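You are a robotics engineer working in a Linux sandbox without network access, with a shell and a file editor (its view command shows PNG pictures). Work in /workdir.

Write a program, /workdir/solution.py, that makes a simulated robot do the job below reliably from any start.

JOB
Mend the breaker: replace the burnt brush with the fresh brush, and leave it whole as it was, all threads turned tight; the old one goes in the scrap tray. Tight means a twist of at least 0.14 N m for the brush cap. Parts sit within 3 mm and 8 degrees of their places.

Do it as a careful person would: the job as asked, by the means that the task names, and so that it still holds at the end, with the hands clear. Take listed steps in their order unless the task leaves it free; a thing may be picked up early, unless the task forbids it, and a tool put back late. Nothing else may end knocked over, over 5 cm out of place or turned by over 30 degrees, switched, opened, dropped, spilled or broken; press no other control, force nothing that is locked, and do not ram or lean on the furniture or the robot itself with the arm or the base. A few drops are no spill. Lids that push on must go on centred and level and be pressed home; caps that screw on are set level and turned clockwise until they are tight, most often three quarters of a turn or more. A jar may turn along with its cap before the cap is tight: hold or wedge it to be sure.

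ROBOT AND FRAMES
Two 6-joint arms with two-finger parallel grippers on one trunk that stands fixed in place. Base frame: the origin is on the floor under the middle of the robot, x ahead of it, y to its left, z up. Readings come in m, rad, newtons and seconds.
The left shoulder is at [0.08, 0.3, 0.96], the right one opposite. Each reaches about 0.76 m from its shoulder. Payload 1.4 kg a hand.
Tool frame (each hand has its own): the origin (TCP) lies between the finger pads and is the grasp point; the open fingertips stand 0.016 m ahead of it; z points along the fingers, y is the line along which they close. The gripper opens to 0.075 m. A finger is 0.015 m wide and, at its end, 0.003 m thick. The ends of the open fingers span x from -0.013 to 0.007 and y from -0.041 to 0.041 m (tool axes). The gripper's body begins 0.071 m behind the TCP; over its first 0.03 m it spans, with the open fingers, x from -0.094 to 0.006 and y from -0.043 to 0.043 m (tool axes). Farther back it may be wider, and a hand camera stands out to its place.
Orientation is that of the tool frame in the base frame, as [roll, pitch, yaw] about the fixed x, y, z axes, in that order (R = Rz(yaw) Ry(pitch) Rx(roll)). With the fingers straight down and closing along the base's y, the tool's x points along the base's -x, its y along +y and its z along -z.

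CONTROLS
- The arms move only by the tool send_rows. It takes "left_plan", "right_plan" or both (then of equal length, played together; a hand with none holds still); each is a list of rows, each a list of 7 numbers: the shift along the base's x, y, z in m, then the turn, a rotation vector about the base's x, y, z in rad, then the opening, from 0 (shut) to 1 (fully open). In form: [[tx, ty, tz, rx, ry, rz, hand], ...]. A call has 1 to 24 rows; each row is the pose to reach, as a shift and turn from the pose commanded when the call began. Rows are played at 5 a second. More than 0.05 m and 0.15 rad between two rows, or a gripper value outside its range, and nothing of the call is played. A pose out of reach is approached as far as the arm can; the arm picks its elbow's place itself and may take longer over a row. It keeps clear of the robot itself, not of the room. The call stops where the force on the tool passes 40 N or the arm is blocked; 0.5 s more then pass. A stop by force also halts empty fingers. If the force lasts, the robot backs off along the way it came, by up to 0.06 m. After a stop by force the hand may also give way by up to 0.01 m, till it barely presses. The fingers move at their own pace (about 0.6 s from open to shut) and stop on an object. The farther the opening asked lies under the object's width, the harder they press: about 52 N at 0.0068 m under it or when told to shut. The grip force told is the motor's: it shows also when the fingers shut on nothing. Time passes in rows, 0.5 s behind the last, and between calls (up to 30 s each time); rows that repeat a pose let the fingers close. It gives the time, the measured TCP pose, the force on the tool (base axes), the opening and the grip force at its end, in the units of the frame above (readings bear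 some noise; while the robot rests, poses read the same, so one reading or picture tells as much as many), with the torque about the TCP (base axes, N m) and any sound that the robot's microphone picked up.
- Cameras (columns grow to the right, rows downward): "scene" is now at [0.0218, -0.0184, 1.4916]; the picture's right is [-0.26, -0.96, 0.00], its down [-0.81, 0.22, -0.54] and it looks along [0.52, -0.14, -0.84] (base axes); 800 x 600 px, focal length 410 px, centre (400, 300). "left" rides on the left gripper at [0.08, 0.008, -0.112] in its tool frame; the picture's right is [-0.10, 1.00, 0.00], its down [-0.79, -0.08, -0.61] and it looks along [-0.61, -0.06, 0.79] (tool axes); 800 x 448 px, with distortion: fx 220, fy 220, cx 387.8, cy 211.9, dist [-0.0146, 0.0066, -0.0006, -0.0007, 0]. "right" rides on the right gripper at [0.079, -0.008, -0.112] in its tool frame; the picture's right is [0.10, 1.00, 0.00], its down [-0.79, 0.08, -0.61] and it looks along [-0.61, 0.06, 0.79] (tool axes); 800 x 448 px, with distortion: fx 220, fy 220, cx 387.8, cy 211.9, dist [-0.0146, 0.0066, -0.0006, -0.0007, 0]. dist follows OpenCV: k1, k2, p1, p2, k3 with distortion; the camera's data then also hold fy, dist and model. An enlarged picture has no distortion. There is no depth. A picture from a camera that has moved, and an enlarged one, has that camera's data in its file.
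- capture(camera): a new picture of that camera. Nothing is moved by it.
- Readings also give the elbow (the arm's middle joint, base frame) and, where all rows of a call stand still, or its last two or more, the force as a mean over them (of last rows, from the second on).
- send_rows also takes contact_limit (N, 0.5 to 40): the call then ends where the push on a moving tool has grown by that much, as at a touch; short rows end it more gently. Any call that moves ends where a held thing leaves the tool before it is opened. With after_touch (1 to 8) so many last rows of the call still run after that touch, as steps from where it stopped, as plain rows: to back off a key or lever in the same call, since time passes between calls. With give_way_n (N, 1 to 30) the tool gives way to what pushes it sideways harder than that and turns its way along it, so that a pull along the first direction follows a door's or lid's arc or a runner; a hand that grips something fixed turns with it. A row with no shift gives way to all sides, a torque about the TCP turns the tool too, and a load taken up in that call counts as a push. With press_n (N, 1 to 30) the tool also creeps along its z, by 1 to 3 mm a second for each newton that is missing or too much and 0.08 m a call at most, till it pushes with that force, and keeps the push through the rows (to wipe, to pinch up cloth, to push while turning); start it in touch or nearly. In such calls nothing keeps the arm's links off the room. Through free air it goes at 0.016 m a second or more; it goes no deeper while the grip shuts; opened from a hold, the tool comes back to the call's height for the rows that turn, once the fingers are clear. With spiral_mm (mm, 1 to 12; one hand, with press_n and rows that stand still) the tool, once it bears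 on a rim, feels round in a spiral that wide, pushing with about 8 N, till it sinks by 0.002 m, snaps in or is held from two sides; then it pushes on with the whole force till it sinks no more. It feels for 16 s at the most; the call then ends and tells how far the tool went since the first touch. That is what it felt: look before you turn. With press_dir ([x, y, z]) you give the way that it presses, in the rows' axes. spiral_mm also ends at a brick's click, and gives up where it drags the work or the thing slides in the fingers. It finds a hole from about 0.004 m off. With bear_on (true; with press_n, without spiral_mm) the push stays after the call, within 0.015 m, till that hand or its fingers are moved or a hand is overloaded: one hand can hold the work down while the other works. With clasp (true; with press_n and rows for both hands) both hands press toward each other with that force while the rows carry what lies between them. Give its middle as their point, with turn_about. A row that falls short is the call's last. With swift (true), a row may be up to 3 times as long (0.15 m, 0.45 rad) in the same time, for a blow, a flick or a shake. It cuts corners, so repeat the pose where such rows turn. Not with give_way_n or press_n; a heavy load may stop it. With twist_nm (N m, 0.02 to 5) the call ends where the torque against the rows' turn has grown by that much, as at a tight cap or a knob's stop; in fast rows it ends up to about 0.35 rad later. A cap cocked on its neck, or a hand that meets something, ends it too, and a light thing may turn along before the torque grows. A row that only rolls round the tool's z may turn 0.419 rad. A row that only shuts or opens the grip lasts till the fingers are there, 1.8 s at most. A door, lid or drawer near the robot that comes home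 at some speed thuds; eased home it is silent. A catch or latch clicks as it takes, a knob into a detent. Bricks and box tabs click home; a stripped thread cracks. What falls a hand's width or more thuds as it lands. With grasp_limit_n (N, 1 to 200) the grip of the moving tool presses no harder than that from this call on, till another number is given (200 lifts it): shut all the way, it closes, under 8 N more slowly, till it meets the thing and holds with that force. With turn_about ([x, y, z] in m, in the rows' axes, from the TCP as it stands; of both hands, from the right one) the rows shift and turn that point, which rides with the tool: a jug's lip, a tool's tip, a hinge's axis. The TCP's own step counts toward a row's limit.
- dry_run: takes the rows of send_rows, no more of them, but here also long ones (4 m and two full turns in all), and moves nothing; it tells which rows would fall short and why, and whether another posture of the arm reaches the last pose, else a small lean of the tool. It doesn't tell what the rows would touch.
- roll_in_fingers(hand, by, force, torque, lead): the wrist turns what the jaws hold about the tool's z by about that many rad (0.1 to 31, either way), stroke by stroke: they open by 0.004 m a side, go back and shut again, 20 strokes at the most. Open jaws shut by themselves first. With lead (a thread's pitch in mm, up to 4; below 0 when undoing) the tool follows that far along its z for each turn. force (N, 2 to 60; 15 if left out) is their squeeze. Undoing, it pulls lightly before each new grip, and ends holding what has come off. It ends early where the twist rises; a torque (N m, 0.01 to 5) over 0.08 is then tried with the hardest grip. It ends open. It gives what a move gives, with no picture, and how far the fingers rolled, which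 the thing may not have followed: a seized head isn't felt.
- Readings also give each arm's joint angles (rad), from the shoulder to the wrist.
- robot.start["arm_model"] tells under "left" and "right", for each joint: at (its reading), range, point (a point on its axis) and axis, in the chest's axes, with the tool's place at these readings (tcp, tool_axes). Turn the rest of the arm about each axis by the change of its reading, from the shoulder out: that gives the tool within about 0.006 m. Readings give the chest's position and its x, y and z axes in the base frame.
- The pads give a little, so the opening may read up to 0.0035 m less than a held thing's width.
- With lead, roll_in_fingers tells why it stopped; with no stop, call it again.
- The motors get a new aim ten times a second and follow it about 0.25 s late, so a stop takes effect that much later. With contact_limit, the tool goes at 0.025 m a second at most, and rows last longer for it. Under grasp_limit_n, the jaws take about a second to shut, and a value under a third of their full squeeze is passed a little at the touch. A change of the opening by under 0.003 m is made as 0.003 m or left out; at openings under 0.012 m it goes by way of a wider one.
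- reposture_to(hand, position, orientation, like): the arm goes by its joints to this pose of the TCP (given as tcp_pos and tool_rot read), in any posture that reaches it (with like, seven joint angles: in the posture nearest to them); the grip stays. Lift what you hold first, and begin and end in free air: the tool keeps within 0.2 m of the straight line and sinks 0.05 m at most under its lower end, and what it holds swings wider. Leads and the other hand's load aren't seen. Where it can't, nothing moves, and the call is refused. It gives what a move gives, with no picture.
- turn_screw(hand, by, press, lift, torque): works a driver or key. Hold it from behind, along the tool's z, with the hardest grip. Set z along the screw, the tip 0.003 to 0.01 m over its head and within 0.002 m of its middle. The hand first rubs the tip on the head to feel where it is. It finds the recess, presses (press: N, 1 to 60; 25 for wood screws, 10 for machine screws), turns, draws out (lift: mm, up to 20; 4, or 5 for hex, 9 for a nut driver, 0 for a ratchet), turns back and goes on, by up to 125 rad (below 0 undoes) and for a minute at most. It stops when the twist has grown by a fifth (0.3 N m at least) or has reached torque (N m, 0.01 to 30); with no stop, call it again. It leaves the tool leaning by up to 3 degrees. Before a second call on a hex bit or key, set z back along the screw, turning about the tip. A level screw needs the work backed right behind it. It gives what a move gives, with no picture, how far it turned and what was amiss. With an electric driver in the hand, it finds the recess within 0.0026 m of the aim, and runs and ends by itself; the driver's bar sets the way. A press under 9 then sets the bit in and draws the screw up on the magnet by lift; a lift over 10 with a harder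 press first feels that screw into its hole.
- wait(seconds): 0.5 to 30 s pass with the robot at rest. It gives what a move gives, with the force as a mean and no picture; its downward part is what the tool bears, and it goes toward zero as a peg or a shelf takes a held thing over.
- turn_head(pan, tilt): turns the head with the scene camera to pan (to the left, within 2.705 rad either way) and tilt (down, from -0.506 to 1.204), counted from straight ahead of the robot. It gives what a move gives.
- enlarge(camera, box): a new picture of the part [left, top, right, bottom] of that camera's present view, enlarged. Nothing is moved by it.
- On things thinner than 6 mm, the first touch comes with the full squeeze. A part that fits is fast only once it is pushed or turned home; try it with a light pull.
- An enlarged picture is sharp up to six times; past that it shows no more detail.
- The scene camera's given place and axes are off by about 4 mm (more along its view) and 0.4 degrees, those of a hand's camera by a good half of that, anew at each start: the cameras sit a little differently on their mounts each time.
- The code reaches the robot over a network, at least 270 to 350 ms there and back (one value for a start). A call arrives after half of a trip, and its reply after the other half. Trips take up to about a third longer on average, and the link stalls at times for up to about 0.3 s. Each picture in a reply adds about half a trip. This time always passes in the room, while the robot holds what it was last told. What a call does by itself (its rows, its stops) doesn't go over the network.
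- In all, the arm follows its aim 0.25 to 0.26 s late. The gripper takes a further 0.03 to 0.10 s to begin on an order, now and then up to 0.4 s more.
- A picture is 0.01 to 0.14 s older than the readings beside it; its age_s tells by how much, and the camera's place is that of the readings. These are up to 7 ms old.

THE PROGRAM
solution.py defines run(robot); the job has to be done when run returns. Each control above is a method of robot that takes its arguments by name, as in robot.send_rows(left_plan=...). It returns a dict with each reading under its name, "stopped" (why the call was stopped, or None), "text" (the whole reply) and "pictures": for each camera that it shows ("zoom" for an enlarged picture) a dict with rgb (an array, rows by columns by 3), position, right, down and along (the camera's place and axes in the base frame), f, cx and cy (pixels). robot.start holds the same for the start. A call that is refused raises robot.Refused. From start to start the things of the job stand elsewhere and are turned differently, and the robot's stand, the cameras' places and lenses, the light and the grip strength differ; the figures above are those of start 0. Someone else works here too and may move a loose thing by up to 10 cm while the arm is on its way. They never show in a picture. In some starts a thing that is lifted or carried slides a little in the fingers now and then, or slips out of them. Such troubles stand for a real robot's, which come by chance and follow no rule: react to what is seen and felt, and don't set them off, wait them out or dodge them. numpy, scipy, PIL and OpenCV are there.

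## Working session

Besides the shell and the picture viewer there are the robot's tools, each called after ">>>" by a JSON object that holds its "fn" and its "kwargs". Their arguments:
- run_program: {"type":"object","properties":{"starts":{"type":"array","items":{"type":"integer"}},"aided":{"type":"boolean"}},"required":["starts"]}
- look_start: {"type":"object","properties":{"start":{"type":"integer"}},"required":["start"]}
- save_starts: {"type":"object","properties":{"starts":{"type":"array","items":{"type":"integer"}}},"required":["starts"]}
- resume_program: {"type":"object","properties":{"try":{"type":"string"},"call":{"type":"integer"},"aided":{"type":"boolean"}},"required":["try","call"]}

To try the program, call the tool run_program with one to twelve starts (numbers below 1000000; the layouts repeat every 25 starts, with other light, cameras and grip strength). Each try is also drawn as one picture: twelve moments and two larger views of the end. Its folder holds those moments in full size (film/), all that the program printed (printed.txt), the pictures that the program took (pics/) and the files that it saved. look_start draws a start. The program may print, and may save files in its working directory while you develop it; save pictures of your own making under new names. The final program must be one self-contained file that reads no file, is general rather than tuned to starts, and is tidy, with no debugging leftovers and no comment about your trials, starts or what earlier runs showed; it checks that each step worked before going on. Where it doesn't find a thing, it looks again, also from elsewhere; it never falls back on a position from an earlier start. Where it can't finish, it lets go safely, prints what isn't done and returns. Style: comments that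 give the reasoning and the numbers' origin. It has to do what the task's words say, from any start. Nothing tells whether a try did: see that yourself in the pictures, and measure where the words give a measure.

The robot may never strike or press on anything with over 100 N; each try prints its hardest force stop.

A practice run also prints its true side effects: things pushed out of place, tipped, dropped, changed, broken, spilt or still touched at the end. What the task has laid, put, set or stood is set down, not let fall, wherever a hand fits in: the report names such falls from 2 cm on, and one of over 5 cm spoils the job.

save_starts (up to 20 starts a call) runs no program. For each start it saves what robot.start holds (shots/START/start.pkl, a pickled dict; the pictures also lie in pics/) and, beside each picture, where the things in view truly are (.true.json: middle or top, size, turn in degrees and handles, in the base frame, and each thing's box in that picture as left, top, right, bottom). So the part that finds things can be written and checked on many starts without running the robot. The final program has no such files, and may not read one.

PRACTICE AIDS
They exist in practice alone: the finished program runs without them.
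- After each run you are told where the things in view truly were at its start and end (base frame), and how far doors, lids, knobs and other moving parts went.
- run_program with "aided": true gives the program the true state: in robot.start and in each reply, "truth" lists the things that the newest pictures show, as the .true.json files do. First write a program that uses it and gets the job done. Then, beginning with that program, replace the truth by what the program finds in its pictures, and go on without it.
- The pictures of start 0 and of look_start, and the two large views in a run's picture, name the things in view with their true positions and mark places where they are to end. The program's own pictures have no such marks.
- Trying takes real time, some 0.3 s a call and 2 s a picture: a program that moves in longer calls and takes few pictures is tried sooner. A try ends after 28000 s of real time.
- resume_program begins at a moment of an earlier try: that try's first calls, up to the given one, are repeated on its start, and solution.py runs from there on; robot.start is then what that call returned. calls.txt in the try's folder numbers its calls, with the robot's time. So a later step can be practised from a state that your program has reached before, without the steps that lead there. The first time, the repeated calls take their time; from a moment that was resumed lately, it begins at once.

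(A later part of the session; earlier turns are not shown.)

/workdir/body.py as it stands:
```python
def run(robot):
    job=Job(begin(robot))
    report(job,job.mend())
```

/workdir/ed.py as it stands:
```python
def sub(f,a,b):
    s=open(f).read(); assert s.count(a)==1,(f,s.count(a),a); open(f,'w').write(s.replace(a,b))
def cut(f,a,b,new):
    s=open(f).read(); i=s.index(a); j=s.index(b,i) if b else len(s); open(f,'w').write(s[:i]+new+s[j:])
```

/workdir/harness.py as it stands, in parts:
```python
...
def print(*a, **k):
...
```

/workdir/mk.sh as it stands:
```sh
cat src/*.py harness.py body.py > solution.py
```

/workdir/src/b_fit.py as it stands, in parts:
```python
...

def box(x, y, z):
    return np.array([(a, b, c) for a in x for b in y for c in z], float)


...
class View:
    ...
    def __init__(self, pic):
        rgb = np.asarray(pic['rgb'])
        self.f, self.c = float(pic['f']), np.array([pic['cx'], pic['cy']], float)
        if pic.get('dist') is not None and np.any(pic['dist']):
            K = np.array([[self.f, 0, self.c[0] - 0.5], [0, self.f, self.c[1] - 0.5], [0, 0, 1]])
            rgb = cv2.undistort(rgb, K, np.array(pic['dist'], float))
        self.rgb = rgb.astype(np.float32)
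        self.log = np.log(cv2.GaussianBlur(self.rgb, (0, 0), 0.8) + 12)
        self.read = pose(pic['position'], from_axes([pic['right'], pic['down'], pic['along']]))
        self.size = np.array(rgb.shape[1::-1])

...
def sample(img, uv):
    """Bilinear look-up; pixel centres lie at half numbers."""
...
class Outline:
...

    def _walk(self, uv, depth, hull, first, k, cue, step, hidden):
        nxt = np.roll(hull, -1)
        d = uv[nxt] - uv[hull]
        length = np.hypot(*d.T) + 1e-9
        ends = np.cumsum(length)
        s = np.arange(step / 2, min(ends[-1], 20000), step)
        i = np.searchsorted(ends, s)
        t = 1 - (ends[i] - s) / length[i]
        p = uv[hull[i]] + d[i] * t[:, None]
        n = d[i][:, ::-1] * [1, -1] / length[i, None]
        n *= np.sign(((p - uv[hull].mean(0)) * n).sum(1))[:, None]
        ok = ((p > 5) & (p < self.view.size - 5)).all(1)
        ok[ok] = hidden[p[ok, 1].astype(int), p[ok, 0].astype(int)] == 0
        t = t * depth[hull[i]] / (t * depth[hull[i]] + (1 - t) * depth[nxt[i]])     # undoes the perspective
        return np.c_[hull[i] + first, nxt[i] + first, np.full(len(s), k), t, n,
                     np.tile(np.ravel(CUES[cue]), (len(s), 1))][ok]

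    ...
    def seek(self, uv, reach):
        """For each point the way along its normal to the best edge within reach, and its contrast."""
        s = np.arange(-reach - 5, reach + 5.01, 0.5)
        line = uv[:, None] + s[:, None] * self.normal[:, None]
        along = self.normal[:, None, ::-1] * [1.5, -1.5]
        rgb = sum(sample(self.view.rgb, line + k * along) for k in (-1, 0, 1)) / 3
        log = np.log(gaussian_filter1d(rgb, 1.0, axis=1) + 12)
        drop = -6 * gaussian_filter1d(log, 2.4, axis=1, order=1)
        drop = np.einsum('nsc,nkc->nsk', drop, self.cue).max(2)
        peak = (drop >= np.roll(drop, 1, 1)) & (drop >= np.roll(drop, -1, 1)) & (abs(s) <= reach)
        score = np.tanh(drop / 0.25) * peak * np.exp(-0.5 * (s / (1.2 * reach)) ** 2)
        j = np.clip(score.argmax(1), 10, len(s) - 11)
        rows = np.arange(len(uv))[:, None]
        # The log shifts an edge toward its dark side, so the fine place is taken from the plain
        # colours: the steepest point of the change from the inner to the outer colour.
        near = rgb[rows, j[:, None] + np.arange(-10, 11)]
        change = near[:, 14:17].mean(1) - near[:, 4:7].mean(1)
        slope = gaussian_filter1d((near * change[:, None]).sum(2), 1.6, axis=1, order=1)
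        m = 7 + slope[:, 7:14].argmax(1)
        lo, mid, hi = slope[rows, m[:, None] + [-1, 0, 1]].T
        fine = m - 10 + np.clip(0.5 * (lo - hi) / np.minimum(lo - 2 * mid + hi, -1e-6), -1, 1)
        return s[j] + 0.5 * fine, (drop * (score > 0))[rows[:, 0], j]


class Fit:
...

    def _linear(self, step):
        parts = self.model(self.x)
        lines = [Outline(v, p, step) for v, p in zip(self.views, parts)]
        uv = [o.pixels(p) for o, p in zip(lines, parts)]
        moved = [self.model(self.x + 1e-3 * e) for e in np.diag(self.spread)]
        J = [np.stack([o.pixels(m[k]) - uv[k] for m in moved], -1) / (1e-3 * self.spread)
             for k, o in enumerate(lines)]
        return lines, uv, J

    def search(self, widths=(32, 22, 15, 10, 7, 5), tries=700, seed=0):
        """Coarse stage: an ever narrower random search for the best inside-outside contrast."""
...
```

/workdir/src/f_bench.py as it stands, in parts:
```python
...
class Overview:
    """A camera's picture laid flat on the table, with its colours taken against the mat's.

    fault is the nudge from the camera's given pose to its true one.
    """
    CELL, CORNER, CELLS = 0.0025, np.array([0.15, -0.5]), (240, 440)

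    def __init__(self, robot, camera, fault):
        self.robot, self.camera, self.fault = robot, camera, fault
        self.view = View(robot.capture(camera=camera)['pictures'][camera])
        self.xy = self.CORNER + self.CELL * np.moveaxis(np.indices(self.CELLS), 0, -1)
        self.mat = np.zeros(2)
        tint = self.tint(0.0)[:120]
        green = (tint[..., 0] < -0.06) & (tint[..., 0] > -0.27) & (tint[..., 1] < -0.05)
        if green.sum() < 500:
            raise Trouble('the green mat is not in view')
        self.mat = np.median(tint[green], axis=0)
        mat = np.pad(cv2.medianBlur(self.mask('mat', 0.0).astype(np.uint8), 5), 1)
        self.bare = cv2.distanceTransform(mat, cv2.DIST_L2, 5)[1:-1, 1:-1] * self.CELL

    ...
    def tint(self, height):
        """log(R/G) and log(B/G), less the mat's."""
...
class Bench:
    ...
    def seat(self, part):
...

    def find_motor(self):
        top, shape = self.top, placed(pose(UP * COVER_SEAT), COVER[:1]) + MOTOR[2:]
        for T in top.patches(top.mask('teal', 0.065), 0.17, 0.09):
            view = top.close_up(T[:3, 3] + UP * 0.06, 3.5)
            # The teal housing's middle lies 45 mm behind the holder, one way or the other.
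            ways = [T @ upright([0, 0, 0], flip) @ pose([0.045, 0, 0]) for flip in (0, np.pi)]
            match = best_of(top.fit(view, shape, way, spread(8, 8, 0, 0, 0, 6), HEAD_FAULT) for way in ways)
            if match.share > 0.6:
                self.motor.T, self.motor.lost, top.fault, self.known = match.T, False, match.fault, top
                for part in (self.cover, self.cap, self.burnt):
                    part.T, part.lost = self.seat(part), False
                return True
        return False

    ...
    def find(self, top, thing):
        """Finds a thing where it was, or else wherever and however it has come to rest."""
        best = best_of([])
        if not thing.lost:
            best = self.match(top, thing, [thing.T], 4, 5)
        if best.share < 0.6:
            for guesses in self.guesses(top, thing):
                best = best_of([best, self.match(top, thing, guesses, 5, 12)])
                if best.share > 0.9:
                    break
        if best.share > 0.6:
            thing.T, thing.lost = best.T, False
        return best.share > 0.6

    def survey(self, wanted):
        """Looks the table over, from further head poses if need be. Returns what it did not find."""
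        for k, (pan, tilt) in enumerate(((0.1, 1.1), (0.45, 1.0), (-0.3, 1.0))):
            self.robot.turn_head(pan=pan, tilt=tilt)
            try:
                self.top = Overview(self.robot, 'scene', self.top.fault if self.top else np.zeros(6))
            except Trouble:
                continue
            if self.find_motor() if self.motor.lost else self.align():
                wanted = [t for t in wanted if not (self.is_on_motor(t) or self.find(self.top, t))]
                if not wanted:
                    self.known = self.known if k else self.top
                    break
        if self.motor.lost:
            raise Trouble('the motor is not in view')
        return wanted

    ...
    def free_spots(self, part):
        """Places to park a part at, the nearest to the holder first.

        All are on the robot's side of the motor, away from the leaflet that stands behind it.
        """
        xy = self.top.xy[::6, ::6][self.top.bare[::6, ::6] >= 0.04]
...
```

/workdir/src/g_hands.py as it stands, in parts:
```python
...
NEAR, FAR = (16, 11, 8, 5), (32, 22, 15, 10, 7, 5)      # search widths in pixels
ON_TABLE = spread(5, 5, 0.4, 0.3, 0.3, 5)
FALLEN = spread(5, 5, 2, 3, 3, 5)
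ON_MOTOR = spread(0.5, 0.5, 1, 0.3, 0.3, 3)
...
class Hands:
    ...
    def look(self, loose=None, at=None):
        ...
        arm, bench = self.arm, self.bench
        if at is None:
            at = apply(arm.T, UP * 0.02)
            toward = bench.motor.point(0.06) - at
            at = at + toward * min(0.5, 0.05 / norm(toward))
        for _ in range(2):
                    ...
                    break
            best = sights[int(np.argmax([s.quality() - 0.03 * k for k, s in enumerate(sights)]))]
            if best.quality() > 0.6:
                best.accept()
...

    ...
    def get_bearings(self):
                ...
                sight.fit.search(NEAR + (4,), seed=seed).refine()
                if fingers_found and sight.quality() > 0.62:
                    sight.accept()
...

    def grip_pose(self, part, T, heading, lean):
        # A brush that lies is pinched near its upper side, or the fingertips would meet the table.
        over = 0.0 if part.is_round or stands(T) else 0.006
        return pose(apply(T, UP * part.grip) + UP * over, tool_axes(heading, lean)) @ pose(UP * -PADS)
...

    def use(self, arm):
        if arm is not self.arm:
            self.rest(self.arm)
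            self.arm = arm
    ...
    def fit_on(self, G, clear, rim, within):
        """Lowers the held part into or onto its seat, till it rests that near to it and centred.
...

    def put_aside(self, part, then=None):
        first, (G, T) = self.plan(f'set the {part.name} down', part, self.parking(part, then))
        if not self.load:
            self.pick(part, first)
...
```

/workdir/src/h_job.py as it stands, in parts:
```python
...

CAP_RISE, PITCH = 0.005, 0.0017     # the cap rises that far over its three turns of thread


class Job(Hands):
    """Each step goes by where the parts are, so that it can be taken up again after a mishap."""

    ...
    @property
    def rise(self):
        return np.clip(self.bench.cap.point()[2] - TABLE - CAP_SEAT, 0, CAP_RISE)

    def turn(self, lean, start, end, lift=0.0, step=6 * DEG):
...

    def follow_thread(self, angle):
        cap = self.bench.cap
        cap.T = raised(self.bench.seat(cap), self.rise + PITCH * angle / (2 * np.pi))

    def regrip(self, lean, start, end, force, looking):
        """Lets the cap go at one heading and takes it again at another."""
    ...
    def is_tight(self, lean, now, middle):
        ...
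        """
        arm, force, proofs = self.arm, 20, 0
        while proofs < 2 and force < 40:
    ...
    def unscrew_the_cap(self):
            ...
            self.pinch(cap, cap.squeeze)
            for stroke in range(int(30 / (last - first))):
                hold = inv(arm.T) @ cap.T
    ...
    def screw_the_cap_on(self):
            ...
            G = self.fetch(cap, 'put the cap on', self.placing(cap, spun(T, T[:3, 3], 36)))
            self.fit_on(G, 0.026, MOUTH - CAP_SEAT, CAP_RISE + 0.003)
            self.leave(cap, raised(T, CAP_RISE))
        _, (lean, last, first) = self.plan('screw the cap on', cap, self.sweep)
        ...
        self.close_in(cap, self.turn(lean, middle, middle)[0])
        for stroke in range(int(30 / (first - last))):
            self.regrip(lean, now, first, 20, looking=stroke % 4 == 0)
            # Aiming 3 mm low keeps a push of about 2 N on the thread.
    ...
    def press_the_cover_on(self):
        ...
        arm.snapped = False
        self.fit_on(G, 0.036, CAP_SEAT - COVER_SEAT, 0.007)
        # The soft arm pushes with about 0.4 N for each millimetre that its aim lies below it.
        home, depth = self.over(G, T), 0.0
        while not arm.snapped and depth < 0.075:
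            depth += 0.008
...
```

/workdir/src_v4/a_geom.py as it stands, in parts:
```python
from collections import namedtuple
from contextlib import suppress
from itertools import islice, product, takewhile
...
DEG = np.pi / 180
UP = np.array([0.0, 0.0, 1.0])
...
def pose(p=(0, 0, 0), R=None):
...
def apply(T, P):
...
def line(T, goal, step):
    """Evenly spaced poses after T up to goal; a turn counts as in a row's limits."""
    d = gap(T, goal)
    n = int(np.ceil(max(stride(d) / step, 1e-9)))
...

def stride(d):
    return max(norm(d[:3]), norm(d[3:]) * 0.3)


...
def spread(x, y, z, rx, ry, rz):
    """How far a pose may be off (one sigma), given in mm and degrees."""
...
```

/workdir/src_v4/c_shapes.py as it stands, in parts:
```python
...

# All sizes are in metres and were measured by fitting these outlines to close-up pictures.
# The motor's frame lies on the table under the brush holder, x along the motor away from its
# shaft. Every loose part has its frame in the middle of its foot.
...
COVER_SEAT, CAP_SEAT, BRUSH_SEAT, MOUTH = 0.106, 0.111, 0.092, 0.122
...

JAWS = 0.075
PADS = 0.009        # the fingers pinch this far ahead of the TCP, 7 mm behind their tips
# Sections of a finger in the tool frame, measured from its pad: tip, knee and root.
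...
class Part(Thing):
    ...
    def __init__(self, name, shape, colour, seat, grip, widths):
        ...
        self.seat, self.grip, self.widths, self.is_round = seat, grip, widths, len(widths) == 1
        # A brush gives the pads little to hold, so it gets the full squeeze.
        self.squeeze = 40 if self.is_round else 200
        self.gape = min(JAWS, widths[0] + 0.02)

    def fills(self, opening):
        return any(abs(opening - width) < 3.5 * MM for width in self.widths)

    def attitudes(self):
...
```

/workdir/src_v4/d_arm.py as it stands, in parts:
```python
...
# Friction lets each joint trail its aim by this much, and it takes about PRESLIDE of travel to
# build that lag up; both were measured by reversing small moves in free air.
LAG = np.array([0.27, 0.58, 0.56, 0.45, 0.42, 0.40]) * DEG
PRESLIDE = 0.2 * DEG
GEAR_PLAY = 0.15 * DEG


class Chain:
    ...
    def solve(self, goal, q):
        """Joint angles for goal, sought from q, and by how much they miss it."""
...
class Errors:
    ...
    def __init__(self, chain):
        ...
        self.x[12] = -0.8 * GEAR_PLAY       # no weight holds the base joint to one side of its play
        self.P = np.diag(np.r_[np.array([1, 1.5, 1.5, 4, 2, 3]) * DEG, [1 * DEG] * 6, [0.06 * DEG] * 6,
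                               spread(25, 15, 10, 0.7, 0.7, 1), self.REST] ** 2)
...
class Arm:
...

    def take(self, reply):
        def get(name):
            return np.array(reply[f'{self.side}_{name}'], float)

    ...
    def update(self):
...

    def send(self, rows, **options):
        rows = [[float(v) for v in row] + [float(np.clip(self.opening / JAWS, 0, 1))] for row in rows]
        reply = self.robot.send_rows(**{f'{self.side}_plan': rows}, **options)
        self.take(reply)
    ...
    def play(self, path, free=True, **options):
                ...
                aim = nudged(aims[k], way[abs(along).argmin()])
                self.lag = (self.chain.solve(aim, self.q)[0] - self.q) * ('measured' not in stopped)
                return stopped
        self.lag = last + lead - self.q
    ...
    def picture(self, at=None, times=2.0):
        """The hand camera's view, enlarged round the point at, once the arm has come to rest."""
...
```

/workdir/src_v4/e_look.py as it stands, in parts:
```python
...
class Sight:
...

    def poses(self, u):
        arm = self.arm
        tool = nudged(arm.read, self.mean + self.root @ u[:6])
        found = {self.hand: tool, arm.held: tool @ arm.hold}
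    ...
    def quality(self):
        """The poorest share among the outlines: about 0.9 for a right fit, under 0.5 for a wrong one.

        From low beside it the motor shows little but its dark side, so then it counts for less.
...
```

```bash
cd /workdir && for d in runs/043_start*; do echo -n "$d: "; grep -h "   left " $d/log.txt | awk '{printf "%s ",$NF}'; echo -n " | burnt in tray: "; grep -h "burnt brush:" $d/log.txt | tail -1 | grep -o "q=[0-9.]* try [0-9/]*\|burnt brush:[0-9/.]*" | tr '\n' ' '; echo -n "| minq "; grep -ho " q=[0-9.]*" $d/log.txt | sort | head -2 | tr '\n' ' '; echo -n "| find "; grep -h "   find " $d/log.txt | grep -o "\(True\|False\) [0-9.]*" | awk '{print $2}' | sort -n | head -2 | tr '\n' ' '; grep -c "LOOK FAILED" $d/log.txt; done; grep -h "regrip 2[04]\|regrip 28" runs/043_start433/log.txt | tail -8 | cut -c1-150
```

```text
runs/043_start430: -0.1 -0.3 -0.3 0.5  | burnt in tray: q=0.95 try 0/1 burnt brush:59/0.95 | minq  q=0.86  q=0.86 | find 0.91 0.95 0
runs/043_start431: 0.7 -0.2 -0.1 0.4  | burnt in tray: q=0.94 try 0/1 burnt brush:65/0.94 | minq  q=0.77  q=0.78 | find 0.89 0.96 0
runs/043_start432: 0.1 -0.1 -0.0 0.5  | burnt in tray: q=0.92 try 0/1 burnt brush:62/0.92 | minq  q=0.73  q=0.74 | find 0.9 0.94 0
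runs/043_start433: 0.2 -0.3 -0.2 0.3  | burnt in tray: q=0.93 try 0/1 burnt brush:60/0.93 | minq  q=0.80  q=0.82 | find 0.87 0.88 0
runs/043_start434: -0.4 -0.2 0.0 0.5  | burnt in tray: q=0.98 try 0/1 burnt brush:60/0.98 | minq  q=0.82  q=0.87 | find 0.9 0.93 0
runs/043_start435: 0.1 -0.1 -0.3 0.4  | burnt in tray: q=0.90 try 0/1 burnt brush:58/0.90 | minq  q=0.81  q=0.81 | find 0.88 0.89 0
runs/043_start436: -0.3 -0.4 -0.1 0.9  | burnt in tray: q=0.98 try 0/1 burnt brush:63/0.98 | minq  q=0.80  q=0.83 | find 0.9 0.98 0
runs/043_start437: -0.2 -0.2 0.2 0.5  | burnt in tray: q=0.98 try 0/1 burnt brush:60/0.98 | minq  q=0.80  q=0.83 | find 0.9 0.97 0
runs/043_start438: 0.5 -0.1 -0.2 0.5  | burnt in tray: q=0.93 try 0/1 burnt brush:55/0.93 | minq  q=0.68  q=0.75 | find 0.9 0.92 0
runs/043_start439: 0.6 -0.1 -0.1 0.4  | burnt in tray: q=0.95 try 0/1 burnt brush:57/0.95 | minq  q=0.78  q=0.82 | find 0.81 0.96 0
runs/043_start440: -0.0 -0.2 -0.1 0.4  | burnt in tray: q=0.91 try 0/1 burnt brush:57/0.91 | minq  q=0.70  q=0.77 | find 0.89 0.96 0
runs/043_start443: 0.4 -0.1 -0.3 0.5  | burnt in tray: q=0.94 try 0/1 burnt brush:62/0.94 | minq  q=0.81  q=0.83 | find 0.89 0.97 0
[274] regrip 20 t=467 left p=[489.8 105.4 877.5] head -71.1 lean 14.7 F=[-5.1  1.6  1. ] T=[  2. -26.   5.] w=33.3 lag=[-0.   0.6  0.  -0.4 -0.5 -0.5]
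[279] regrip 20 t=481 left p=[490.3 103.5 876.9] head -71.0 lean 15.1 F=[-4.   1.3  0.5] T=[-1. -5.  9.] w=33.1 lag=[-0.1  0.6 -0.   0.  -0.2 -0.8]
[286] regrip 20 t=496 left p=[490.1 103.8 875.4] head -71.2 lean 15.1 F=[-1.7  1.2 -0.1] T=[-3. 35.  3.] w=33.1 lag=[-0.2  0.7 -0.5  0.5 -0.4 -0.6]
[292] regrip 20 t=512 left p=[489.8 104.2 875.6] head -70.8 lean 15.1 F=[-0.6  0.6  0.3] T=[-7. 27.  9.] w=33.1 lag=[-0.2  1.2 -1.1  0.9 -0.6 -1. ]
[297] regrip 20 t=526 left p=[490.6 103.8 874.7] head -71.1 lean 15.0 F=[-3.7  1.1  0.7] T=[ 0. -7. 12.] w=33.1 lag=[-0.1  0.5 -0.1  0.1 -0.3 -0.6]
[302] regrip 20 t=540 left p=[489.9 102.7 874.1] head -71.0 lean 15.1 F=[-0.9  0.6  0.3] T=[ -3. -11.   0.] w=33.1 lag=[-0.2  0.7 -0.3  0.3 -0.3 -0.9]
[316] regrip 20 t=564 left p=[489.  103.8 876.7] head -64.8 lean 14.8 F=[0.3 0.1 0.1] T=[ -4.  10. -16.] w=33.3 lag=[-0.  0.  0. -0. -0.  0.]
[323] regrip 20 t=577 left p=[490.3 102.4 875.7] head -24.2 lean 15.7 F=[ 0.1 -0.3  2.3] T=[ 7. -2. 34.] w=33.3 lag=[ 0.1  0.   0.4 -0.1 -0.8 -2.5]
```

View /workdir/runs/043_start433/film.png

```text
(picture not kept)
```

```bash
cd /workdir && grep -l "crack" runs/*/log.txt | head; grep -h "heard" runs/04[23]_*/log.txt | sed 's/.*NOTE//' | sort | uniq -c; python3 - <<'E'
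from ed import *
A,B,C,D,E_,F,G,H=['src/'+n for n in ('a_geom.py','b_fit.py','c_shapes.py','d_arm.py','e_look.py','f_bench.py','g_hands.py','h_job.py')]
sub(A,"from collections import namedtuple\n",'''"""Mends the breaker: replaces the burnt brush of its motor with the fresh one.

The steps are: cover off, cap unscrewed, burnt brush into the scrap tray, fresh brush into the
slot, cap screwed tight, cover pressed home.

The arms are soft and read their own pose some degrees wrong, while a brush has half a millimetre
of play in its slot. So the motor serves as the landmark. The head camera finds the things on the
table; before each grip and each fitting, the hand's camera matches the outlines of the motor and
of the part at hand, and that corrects the tool's pose. Every step begins with a look round and
ends with a check, and it is taken up again if a part has been moved or has slipped.

Lengths are in metres and angles in radians, in the base frame unless said otherwise.
"""
from collections import namedtuple
''')
sub(A,'''    """Evenly spaced poses after T up to goal; a turn counts as in a row's limits."""
''','''    """Evenly spaced poses after T up to goal."""
''')
sub(A,'''def stride(d):
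''','''def stride(d):
    """The length of a nudge; a turn counts about as in a row's limits of 0.05 m and 0.15 rad."""
''')
sub(B,'''

def box(x, y, z):''','''# A right fit finds about 0.9 of its outline, a wrong one under 0.5.
GOOD_FIT = 0.6


def box(x, y, z):''')
sub(B,'''        self.log = np.log(cv2.GaussianBlur(self.rgb, (0, 0), 0.8) + 12)
''','''        self.log = np.log(cv2.GaussianBlur(self.rgb, (0, 0), 0.8) + BLACK)
''')
sub(B,"np.log(gaussian_filter1d(rgb, 1.0, axis=1) + 12)","np.log(gaussian_filter1d(rgb, 1.0, axis=1) + BLACK)")
sub(B,"# A right fit finds about","BLACK = 12      # added before the log, so that the grain in dark places makes no edges\n# A right fit finds about")
sub(B,'''        line = uv[:, None] + s[:, None] * self.normal[:, None]
        along = self.normal[:, None, ::-1] * [1.5, -1.5]
        rgb = sum(sample(self.view.rgb, line + k * along) for k in (-1, 0, 1)) / 3
''','''        across = uv[:, None] + s[:, None] * self.normal[:, None]
        along = self.normal[:, None, ::-1] * [1.5, -1.5]
        rgb = sum(sample(self.view.rgb, across + k * along) for k in (-1, 0, 1)) / 3
''')
sub(B,"        drop = -6 * gaussian_filter1d(log, 2.4, axis=1, order=1)\n","        drop = -6 * gaussian_filter1d(log, 2.4, axis=1, order=1)        # 6: a step then reads as its height\n")
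sub(B,'''    def _walk(self, uv, depth, hull, first, k, cue, step, hidden):
''','''    def _walk(self, uv, depth, hull, first, k, cue, step, hidden):
        """A row for each point on a part's hull: its two corners, the part, the way between them, normal, cue."""
''')
sub(B,'''    def _linear(self, step):
''','''    def _linear(self, step):
        """For each view the outline, its pixels, and how these move with x."""
''')
sub(C,"""# All sizes are in metres and were measured by fitting these outlines to close-up pictures.
""","""# The sizes, and the table's height, are measured by fitting these outlines to close-up pictures.
""")
sub(C,"""JAWS = 0.075
PADS""","""# The hand's sizes are those of the robot's description; the fingers' taper is from the hand camera's picture.
JAWS = 0.075
PADS""")
sub(C,"""        # A brush gives the pads little to hold, so it gets the full squeeze.
""","""        # In newtons. A brush gives the pads little to hold, so for it the limit is lifted.
""")
sub(C,"""    def fills(self, opening):
""",'''    def fills(self, opening):
        """Whether it can be what keeps the jaws apart; their pads give by up to 3.5 mm."""
''')
sub(D,"""# build that lag up; both were measured by reversing small moves in free air.
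""","""# build that lag up; both are measured by reversing small moves in free air.
""")
sub(D,"""GEAR_PLAY = 0.15 * DEG
""","""GEAR_PLAY = 0.15 * DEG      # how far a link stays behind its motor, as the hand's camera shows it
""")
sub(D,"""        self.P = np.diag(np.r_[np.array([1, 1.5""","""        # Wide enough for the 2 to 6 degrees that the robot's description warns of.
        self.P = np.diag(np.r_[np.array([1, 1.5""")
sub(D,"""    def take(self, reply):
""",'''    def take(self, reply):
        """Takes over the readings of a reply."""
''')
sub(D,"""    def send(self, rows, **options):
""",'''    def send(self, rows, **options):
        """Sends rows of nudges and sees that the load is still held. Returns why the call stopped."""
''')
sub(D,"""                self.lag = (self.chain.solve(aim, self.q)[0] - self.q) * ('measured' not in stopped)
""","""                # Where the stop's text says that the measured pose is the new aim, no lag is left.
                self.lag = (self.chain.solve(aim, self.q)[0] - self.q) * ('measured' not in stopped)
""")
sub(E_,'''        """The poorest share among the outlines: about 0.9 for a right fit, under 0.5 for a wrong one.
''','''        """The poorest share among the outlines; one of very few points does not count as found.
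''')
sub(E_,"""    def poses(self, u):
""",'''    def poses(self, u):
        """Where the hand and the loose things are for the fit's numbers u, which count in sigmas."""
''')
s=open(F).read().replace('share > 0.6','share > GOOD_FIT').replace('share < 0.6','share <= GOOD_FIT'); open(F,'w').write(s)
sub(G,"if best.quality() > 0.6:","if best.quality() > GOOD_FIT:")
sub(G,"if fingers_found and sight.quality() > 0.62:","if fingers_found and sight.quality() > GOOD_FIT:")
sub(F,"""    CELL, CORNER, CELLS = 0.0025""","""    # The map begins at the robot's plate and covers what the arms can reach.
    CELL, CORNER, CELLS = 0.0025""")
sub(F,"""        tint = self.tint(0.0)[:120]
""","""        tint = self.tint(0.0)[:self.CELLS[0] // 2]      # farther out other things are green too
""")
sub(F,"""    def find_motor(self):
""",'''    def find_motor(self):
        """Finds the motor with its cover on, and with it how the head camera really sits."""
''')
sub(F,"""        for k, (pan, tilt) in enumerate(((0.1, 1.1), (0.45, 1.0), (-0.3, 1.0))):
""","""        # The first pose takes in all that lies before the robot; the others see past the arms and the motor.
        for k, (pan, tilt) in enumerate(((0.1, 1.1), (0.45, 1.0), (-0.3, 1.0))):
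""")
sub(F,"""        All are on the robot's side of the motor, away from the leaflet that stands behind it.
""","""        All are on the robot's side of the motor, away from the leaflet that stands behind it, and
        leave room for the open fingers, which span 41 mm to each side.
""")
sub(G,"""ON_TABLE = spread(5, 5, 0.4, 0.3, 0.3, 5)
""","""# How far a thing may be from where it is believed; the head camera places it within about 5 mm.
ON_TABLE = spread(5, 5, 0.4, 0.3, 0.3, 5)
""")
sub(G,"""            at = apply(arm.T, UP * 0.02)
""","""            # The enlarged picture has to take in both the fingertips and some of the motor.
            at = apply(arm.T, UP * 0.02)
""")
sub(G,"""    def grip_pose(self, part, T, heading, lean):
""",'''    def grip_pose(self, part, T, heading, lean):
        """The tool's pose for pinching the part at T."""
''')
sub(G,"""    def use(self, arm):
""",'''    def use(self, arm):
        """Makes an arm the working one, with the other out of its way."""
''')
sub(G,"""    def put_aside(self, part, then=None):
""",'''    def put_aside(self, part, then=None):
        """Takes a part, unless it is held already, and sets it down at a free place."""
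''')
sub(H,"""CAP_RISE, PITCH = 0.005, 0.0017     # the cap rises that far over its three turns of thread
""","""CAP_RISE, PITCH = 0.005, 0.0017     # the cap rises that far over its three turns of thread
MOST_TURN = 30.0                    # those three turns, and half as much again for slip
LIGHT_SQUEEZE = 20                  # newtons: the pads then slip on the cap at about 0.3 N m
MOST_PRESS = 0.075                  # the soft arm gives 0.4 N a millimetre; push fits take up to 30 N
""")
sub(H,"int(30 / (last - first))","int(MOST_TURN / (last - first))")
sub(H,"for stroke in range(int(30 / (first - last))):","for stroke in range(int(MOST_TURN / (first - last))):")
sub(H,"self.regrip(lean, now, first, 20, looking","self.regrip(lean, now, first, LIGHT_SQUEEZE, looking")
sub(H,"arm, force, proofs = self.arm, 20, 0","arm, force, proofs = self.arm, LIGHT_SQUEEZE, 0")
sub(H,"""        # The soft arm pushes with about 0.4 N for each millimetre that its aim lies below it.
""","""        # The push grows by about 3 N a step, till the microphone hears the cover snap.
""")
sub(H,"depth < 0.075:","depth < MOST_PRESS:")
sub(H,"""    def rise(self):
""",'''    def rise(self):
        """How far the cap stands over its seat."""
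''')
sub(H,"""    def follow_thread(self, angle):
""",'''    def follow_thread(self, angle):
        """Reckons the cap's height after a turn, counted anticlockwise."""
''')
sub(H,"""            self.fit_on(G, 0.026, MOUTH - CAP_SEAT, CAP_RISE + 0.003)
""","""            # The sprung brush stands 25 mm over the cap's seat.
            self.fit_on(G, 0.026, MOUTH - CAP_SEAT, CAP_RISE + 0.003)
""")
sub(H,"""        self.fit_on(G, 0.036, CAP_SEAT - COVER_SEAT, 0.007)
""","""        # The cap stands 35 mm over the cover's seat, and the cover rests on its catch about 5 mm over it.
        self.fit_on(G, 0.036, CAP_SEAT - COVER_SEAT, 0.007)
""")
E
grep -h "lowered cover" runs/043_*/log.txt | awk '{print $3,$4,$5,$6}' | tr '\n' ';'; grep -h "measured" runs/043_*/log.txt | sed 's/.*NOTE//' | cut -c1-330 | sort | uniq -c | sort -rn | head -4; cat src/*.py | awk 'length>120'
```

```text
     24  ['heard: pop']
     24  ['heard: snap']
[ 0. 0.2 -0.3];[-1.6 0.1 10.3] [0.2;[-0.5 0.2 1.2] [;[-1. 0.4 1.4] [-0.7;[-0.7 -0.3 9.6] [;[-0. 0.3 1.3] [-0.3;[-0.7 -1.1 1. ];[ 0.8 1. 10.3];[ 0.1 -0.3 1.5];[-1.2 0.3 2.5] [-1.1;[-1. -0.2 6.9] [0.9;[-0.4 0.2 1.1] [;[-1.6 -1.2 1.4] [1.2;[-0.8 -0.6 7.5] [;[-0.5 -0.3 1.7] [-0.3;[ 0. -1.7 1.3];[ 0.9 -1. 11.4];[-0.3 -0.9 1.6] [;[-1.3 0. 1. ];[-0.3 0.1 6.8] [1.7;[ 0.5 -0.3 1.9];[-0.4 -0.7 0.4] [-0.1;[-1. -0.9 9.3] [0.2;[ 0.4 -0.6 1.1];[-1.1 0.8 1.1] [;[-1.4 -0.3 10.1] [-0.8;[-0.2 -0.4 1.8] [-0.3;[0.1 0.8 1.2] [0.1;[-1. -0.2 10.7] [;[0. 0.1 1.6] [-0.7;[-1.1 -0.3 2. ];[ 0.5 -0.4 13.;[-0. -0.2 1.6] [;[-0.9 -0.4 1.3] [;[ 1.2 -0.1 11.7];[-0.3 0. 1.5] [;      2  ['stopped in row 20 (left hand): the torque grew by the amount asked; the commanded pose is now the measured one']
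      2  ['stopped in row 14 (left hand): the torque grew by the amount asked; the commanded pose is now the measured one']
      1  ['stopped in row 3 (left hand): the torque grew by the amount asked; the commanded pose is now the measured one']
      1  ['stopped in row 20 (right hand): the torque grew by the amount asked; the commanded pose is now the measured one']
```

```bash
cd /workdir && python3 - <<'E'
from ed import *
sub('src/h_job.py',"# The cap stands 35 mm over the cover's seat, and the cover rests on its catch about 5 mm over it.","# The cap stands 35 mm over the cover's seat.")
import ast,glob,re,collections
s=''.join(open(f).read() for f in sorted(glob.glob('src/*.py')))
t=ast.parse(s)
defs=set(); uses=collections.Counter()
for n in ast.walk(t):
    if isinstance(n,(ast.FunctionDef,ast.ClassDef)): defs.add(n.name)
    elif isinstance(n,ast.Name): (defs.add(n.id) if isinstance(n.ctx,ast.Store) else uses.update([n.id]))
    elif isinstance(n,ast.Attribute): (defs.add(n.attr) if isinstance(n.ctx,ast.Store) else uses.update([n.attr]))
    elif isinstance(n,ast.alias): defs.add(n.asname or n.name)
print('unused',sorted(d for d in defs if not uses[d]))
import builtins
for f in ast.walk(t):
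    if isinstance(f,ast.FunctionDef):
        loads={n.id for n in ast.walk(f) if isinstance(n,ast.Name) and isinstance(n.ctx,ast.Load)}
        stores={n.id for n in ast.walk(f) if isinstance(n,ast.Name) and isinstance(n.ctx,ast.Store)}|{a.arg for a in f.args.args}
        u=stores-loads-{'_','self'}
        if u: print(f.name,u)
args={a.arg for f in ast.walk(t) if isinstance(f,(ast.FunctionDef,ast.Lambda)) for a in f.args.args+[x for x in (f.args.vararg,f.args.kwarg) if x]}
print('undefined',sorted({n.id for n in ast.walk(t) if isinstance(n,ast.Name) and n.id not in defs|args and not hasattr(builtins,n.id)}))
print([l for l in s.split('\n') if 'print' in l or 'open(' in l])
print([l.strip() for l in s.split('\n') if re.search(r'\b(trial|trials|runs?|starts?|earlier|tried|tries)\b',l) and ('#' in l or '"""' in l)])
E
```

```text
unused ['_']
undefined ['error']
["                print(f'While trying to {step_name(step)}: {trouble}')", "        print('Not done:', ', '.join(map(step_name, undone)))", "        print('Done: fresh brush in, cap tight, cover home, burnt brush in the scrap tray.')"]
['"""Shares of a way, one a row, that start and end softly: an abrupt stop leaves the arm ringing."""', '"""The middles of the spots, of about that area, that differ from an earlier overview.', '# The block and the tray are so near square that either way round is tried.']
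```

```bash
cd /workdir && sh mk.sh && ls runs | grep -v "^04[0-3]_" | wc -l && ls runs | grep "^0[0-3]" | grep -v "^03[89]" | sed 's/^/runs\//' | xargs rm -rf; du -sh runs; df -h . | tail -1
```

```text
93
15G	runs
/dev/vda        252G   17G   65G  20% /
```

>>> {"fn": "run_program", "kwargs": {"starts": [7000,7001,7002,7003,7004,7005,7006,7007,7008,7009,7010,7011], "aided": true}}

```text
start 7000: the program ran to its end; ended at 719 s after 397 calls; force stops 0; side effects: none; picture: runs/044_start7000/film.png
truly, at the start (base frame, m): fresh brush middle [0.435, -0.08, 0.765], turned -81.0 degrees; brush cover middle [0.393, 0.055, 0.866], turned -81.0 degrees; scrap top [0.288, -0.063, 0.744], turned -75.0 degrees; red tray middle [0.276, 0.376, 0.758], turned -81.0 degrees; scrap tray middle [0.288, -0.063, 0.754], turned -75.0 degrees; brush leaflet middle [0.622, 0.11, 0.873], turned -85.0 degrees
truly, at the end (base frame, m): fresh brush middle [0.393, 0.056, 0.854], turned -81.0 degrees; brush cover middle [0.393, 0.055, 0.866], turned -81.0 degrees; burnt brush middle [0.288, -0.066, 0.766], turned -40.0 degrees; scrap top [0.288, -0.063, 0.744], turned -75.0 degrees; red tray middle [0.276, 0.376, 0.758], turned -81.0 degrees; scrap tray middle [0.288, -0.063, 0.754], turned -75.0 degrees
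ALL DONE [] 397 716.7
While trying to screw the cap on: the cap is not seen where it should be

start 7001: the program ran to its end; ended at 647 s after 356 calls; force stops 0; side effects: none; picture: runs/044_start7001/film.png
truly, at the start (base frame, m): fresh brush middle [0.485, 0.02, 0.765], turned -81.0 degrees; brush cover middle [0.443, 0.155, 0.866], turned -81.0 degrees; scrap top [0.322, -0.016, 0.744], turned -81.0 degrees; red tray middle [0.326, 0.476, 0.758], turned -81.0 degrees; brush leaflet middle [0.674, 0.255, 0.873], turned -77.0 degrees; scrap tray middle [0.322, -0.016, 0.754], turned -81.0 degrees
truly, at the end (base frame, m): fresh brush middle [0.443, 0.155, 0.854], turned -81.0 degrees; brush cover middle [0.443, 0.155, 0.866], turned -82.0 degrees; burnt brush middle [0.322, -0.017, 0.766], turned -80.0 degrees; scrap top [0.322, -0.016, 0.744], turned -81.0 degrees; red tray middle [0.326, 0.476, 0.758], turned -81.0 degrees; brush leaflet middle [0.674, 0.255, 0.873], turned -77.0 degrees
ALL DONE [] 356 645.3

start 7002: the program ran to its end; ended at 767 s after 415 calls; force stops 0; side effects: none; picture: runs/044_start7002/film.png
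truly, at the start (base frame, m): fresh brush middle [0.485, -0.08, 0.765], turned -81.0 degrees; brush cover middle [0.443, 0.055, 0.866], turned -81.0 degrees; scrap top [0.351, -0.075, 0.744], turned -84.0 degrees; red tray middle [0.326, 0.376, 0.758], turned -81.0 degrees; scrap tray middle [0.351, -0.075, 0.754], turned -84.0 degrees; brush leaflet middle [0.664, 0.109, 0.873], turned -80.0 degrees
truly, at the end (base frame, m): fresh brush middle [0.444, 0.055, 0.854], turned -81.0 degrees; brush cover middle [0.443, 0.055, 0.866], turned -81.0 degrees; burnt brush middle [0.35, -0.078, 0.766], turned -81.0 degrees; scrap top [0.351, -0.076, 0.744], turned -84.0 degrees; red tray middle [0.326, 0.376, 0.758], turned -81.0 degrees; scrap tray middle [0.351, -0.076, 0.754], turned -84.0 degrees
ALL DONE [] 415 764.7

start 7003: the program ran to its end; ended at 634 s after 367 calls; force stops 0; side effects: none; picture: runs/044_start7003/film.png
truly, at the start (base frame, m): fresh brush middle [0.485, 0.02, 0.765], turned -81.0 degrees; brush cover middle [0.443, 0.155, 0.866], turned -81.0 degrees; scrap top [0.307, 0.156, 0.744], turned -46.0 degrees; scrap tray middle [0.307, 0.156, 0.754], turned -46.0 degrees; red tray middle [0.326, 0.476, 0.758], turned -81.0 degrees; brush leaflet middle [0.633, 0.28, 0.873], turned -89.0 degrees
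truly, at the end (base frame, m): fresh brush middle [0.444, 0.155, 0.854], turned -81.0 degrees; brush cover middle [0.443, 0.155, 0.866], turned -82.0 degrees; burnt brush middle [0.307, 0.154, 0.766], turned -80.0 degrees; scrap top [0.307, 0.156, 0.744], turned -46.0 degrees; red tray middle [0.326, 0.476, 0.758], turned -81.0 degrees; scrap tray middle [0.307, 0.156, 0.754], turned -46.0 degrees; brush leaflet middle [0.633, 0.28, 0.873], turned -89.0 degrees
ALL DONE [] 367 632.4

start 7004: the program ran to its end; ended at 708 s after 393 calls; force stops 0; side effects: none; picture: runs/044_start7004/film.png
truly, at the start (base frame, m): fresh brush middle [0.535, -0.03, 0.765], turned -81.0 degrees; brush cover middle [0.493, 0.105, 0.866], turned -81.0 degrees; scrap top [0.405, -0.039, 0.744], turned -52.0 degrees; red tray middle [0.376, 0.426, 0.758], turned -81.0 degrees; scrap tray middle [0.405, -0.039, 0.754], turned -52.0 degrees; brush leaflet middle [0.697, 0.148, 0.873], turned -78.0 degrees
truly, at the end (base frame, m): fresh brush middle [0.494, 0.105, 0.854], turned -81.0 degrees; brush cover middle [0.493, 0.105, 0.866], turned -82.0 degrees; burnt brush middle [0.406, -0.039, 0.766], turned -80.0 degrees; scrap top [0.405, -0.039, 0.744], turned -52.0 degrees; red tray middle [0.376, 0.426, 0.758], turned -81.0 degrees
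ALL DONE [] 393 706.4

start 7005: the program ran to its end; ended at 748 s after 422 calls; force stops 0; side effects: none; picture: runs/044_start7005/film.png
truly, at the start (base frame, m): fresh brush middle [0.485, -0.08, 0.765], turned -81.0 degrees; brush cover middle [0.443, 0.055, 0.866], turned -81.0 degrees; scrap top [0.32, -0.104, 0.744], turned -76.0 degrees; red tray middle [0.326, 0.376, 0.758], turned -81.0 degrees; scrap tray middle [0.32, -0.104, 0.754], turned -76.0 degrees; brush leaflet middle [0.644, 0.163, 0.873], turned -79.0 degrees
truly, at the end (base frame, m): fresh brush middle [0.443, 0.056, 0.854], turned -81.0 degrees; brush cover middle [0.443, 0.055, 0.866], turned -81.0 degrees; burnt brush middle [0.31, -0.104, 0.749], turned -63.0 degrees; scrap top [0.32, -0.104, 0.744], turned -76.0 degrees; red tray middle [0.326, 0.376, 0.758], turned -81.0 degrees; scrap tray middle [0.32, -0.104, 0.754], turned -76.0 degrees; brush leaflet middle [0.644, 0.163, 0.873], turned -79.0 degrees
ALL DONE [] 422 745.7
While trying to scrap the burnt brush: the burnt brush is not seen where it should be

start 7006: the program ran to its end; ended at 756 s after 421 calls; force stops 0; side effects: none; picture: runs/044_start7006/film.png
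truly, at the start (base frame, m): fresh brush middle [0.485, -0.13, 0.765], turned -81.0 degrees; brush cover middle [0.443, 0.005, 0.866], turned -81.0 degrees; scrap top [0.324, -0.061, 0.744], turned 76.0 degrees; red tray middle [0.326, 0.326, 0.758], turned -81.0 degrees; scrap tray middle [0.324, -0.061, 0.754], turned 76.0 degrees; brush leaflet middle [0.684, 0.065, 0.873], turned -77.0 degrees
truly, at the end (base frame, m): fresh brush middle [0.443, 0.006, 0.854], turned -81.0 degrees; brush cover middle [0.443, 0.005, 0.866], turned -81.0 degrees; burnt brush middle [0.326, -0.062, 0.766], turned -59.0 degrees; scrap top [0.324, -0.061, 0.744], turned 76.0 degrees; red tray middle [0.326, 0.326, 0.758], turned -81.0 degrees; scrap tray middle [0.324, -0.061, 0.754], turned 76.0 degrees
ALL DONE [] 421 754.4

start 7007: the program ran to its end; ended at 718 s after 390 calls; force stops 0; side effects: none; picture: runs/044_start7007/film.png
truly, at the start (base frame, m): fresh brush middle [0.485, -0.13, 0.765], turned -81.0 degrees; brush cover middle [0.443, 0.005, 0.866], turned -81.0 degrees; scrap top [0.33, -0.149, 0.744], turned -73.0 degrees; red tray middle [0.326, 0.326, 0.758], turned -81.0 degrees; scrap tray middle [0.33, -0.149, 0.754], turned -73.0 degrees; brush leaflet middle [0.627, 0.129, 0.873], turned -94.0 degrees
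truly, at the end (base frame, m): fresh brush middle [0.444, 0.005, 0.854], turned -81.0 degrees; brush cover middle [0.443, 0.005, 0.866], turned -81.0 degrees; burnt brush middle [0.33, -0.149, 0.766], turned -111.0 degrees; scrap top [0.33, -0.149, 0.744], turned -73.0 degrees; red tray middle [0.326, 0.326, 0.758], turned -81.0 degrees; scrap tray middle [0.33, -0.149, 0.754], turned -73.0 degrees
ALL DONE [] 390 715.8

start 7008: the program ran to its end; ended at 685 s after 372 calls; force stops 0; side effects: none; picture: runs/044_start7008/film.png
truly, at the start (base frame, m): fresh brush middle [0.535, -0.03, 0.765], turned -81.0 degrees; brush cover middle [0.493, 0.105, 0.866], turned -81.0 degrees; scrap top [0.427, -0.035, 0.744], turned -26.0 degrees; red tray middle [0.376, 0.426, 0.758], turned -81.0 degrees; scrap tray middle [0.427, -0.035, 0.754], turned -26.0 degrees; brush leaflet middle [0.725, 0.201, 0.873], turned -78.0 degrees
truly, at the end (base frame, m): fresh brush middle [0.493, 0.105, 0.854], turned -81.0 degrees; brush cover middle [0.493, 0.105, 0.866], turned -81.0 degrees; burnt brush middle [0.427, -0.036, 0.766], turned -81.0 degrees; scrap top [0.427, -0.035, 0.744], turned -26.0 degrees; red tray middle [0.376, 0.426, 0.758], turned -81.0 degrees
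ALL DONE [] 372 683.5

start 7009: the program ran to its end; ended at 667 s after 374 calls; force stops 0; side effects: none; picture: runs/044_start7009/film.png
truly, at the start (base frame, m): fresh brush middle [0.485, -0.18, 0.765], turned -81.0 degrees; brush cover middle [0.443, -0.045, 0.866], turned -81.0 degrees; scrap top [0.321, -0.138, 0.744], turned -161.0 degrees; red tray middle [0.326, 0.276, 0.758], turned -81.0 degrees; scrap tray middle [0.321, -0.138, 0.754], turned -161.0 degrees; brush leaflet middle [0.661, 0.087, 0.873], turned -81.0 degrees
truly, at the end (base frame, m): brush cover middle [0.443, -0.045, 0.866], turned -81.0 degrees; burnt brush middle [0.319, -0.137, 0.766], turned -80.0 degrees; scrap top [0.321, -0.138, 0.744], turned -161.0 degrees; red tray middle [0.326, 0.276, 0.758], turned -81.0 degrees; scrap tray middle [0.321, -0.138, 0.754], turned -161.0 degrees
ALL DONE [] 374 665.4

start 7010: the program ran to its end; ended at 723 s after 406 calls; force stops 0; side effects: none; picture: runs/044_start7010/film.png
truly, at the start (base frame, m): fresh brush middle [0.485, -0.08, 0.765], turned -81.0 degrees; brush cover middle [0.443, 0.055, 0.866], turned -81.0 degrees; scrap top [0.291, 0.047, 0.744], turned 129.0 degrees; red tray middle [0.326, 0.376, 0.758], turned -81.0 degrees; scrap tray middle [0.291, 0.047, 0.754], turned 129.0 degrees; brush leaflet middle [0.696, 0.122, 0.873], turned -75.0 degrees
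truly, at the end (base frame, m): fresh brush middle [0.442, 0.055, 0.854], turned -81.0 degrees; brush cover middle [0.443, 0.055, 0.866], turned -81.0 degrees; burnt brush middle [0.292, 0.049, 0.766], turned -40.0 degrees; scrap top [0.291, 0.047, 0.744], turned 129.0 degrees; red tray middle [0.326, 0.376, 0.758], turned -81.0 degrees
ALL DONE [] 406 721.2

start 7011: the program ran to its end; ended at 711 s after 388 calls; force stops 0; side effects: none; picture: runs/044_start7011/film.png
truly, at the start (base frame, m): fresh brush middle [0.485, -0.13, 0.765], turned -81.0 degrees; brush cover middle [0.443, 0.005, 0.866], turned -81.0 degrees; scrap top [0.314, -0.073, 0.744], turned 156.0 degrees; red tray middle [0.326, 0.326, 0.758], turned -81.0 degrees; scrap tray middle [0.314, -0.073, 0.754], turned 156.0 degrees; brush leaflet middle [0.682, 0.089, 0.873], turned -67.0 degrees
truly, at the end (base frame, m): fresh brush middle [0.444, 0.006, 0.854], turned -81.0 degrees; brush cover middle [0.443, 0.005, 0.866], turned -81.0 degrees; burnt brush middle [0.313, -0.073, 0.766], turned -50.0 degrees; scrap top [0.314, -0.073, 0.744], turned 156.0 degrees; red tray middle [0.326, 0.326, 0.758], turned -81.0 degrees; scrap tray middle [0.314, -0.073, 0.754], turned 156.0 degrees
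ALL DONE [] 388 709.7
```

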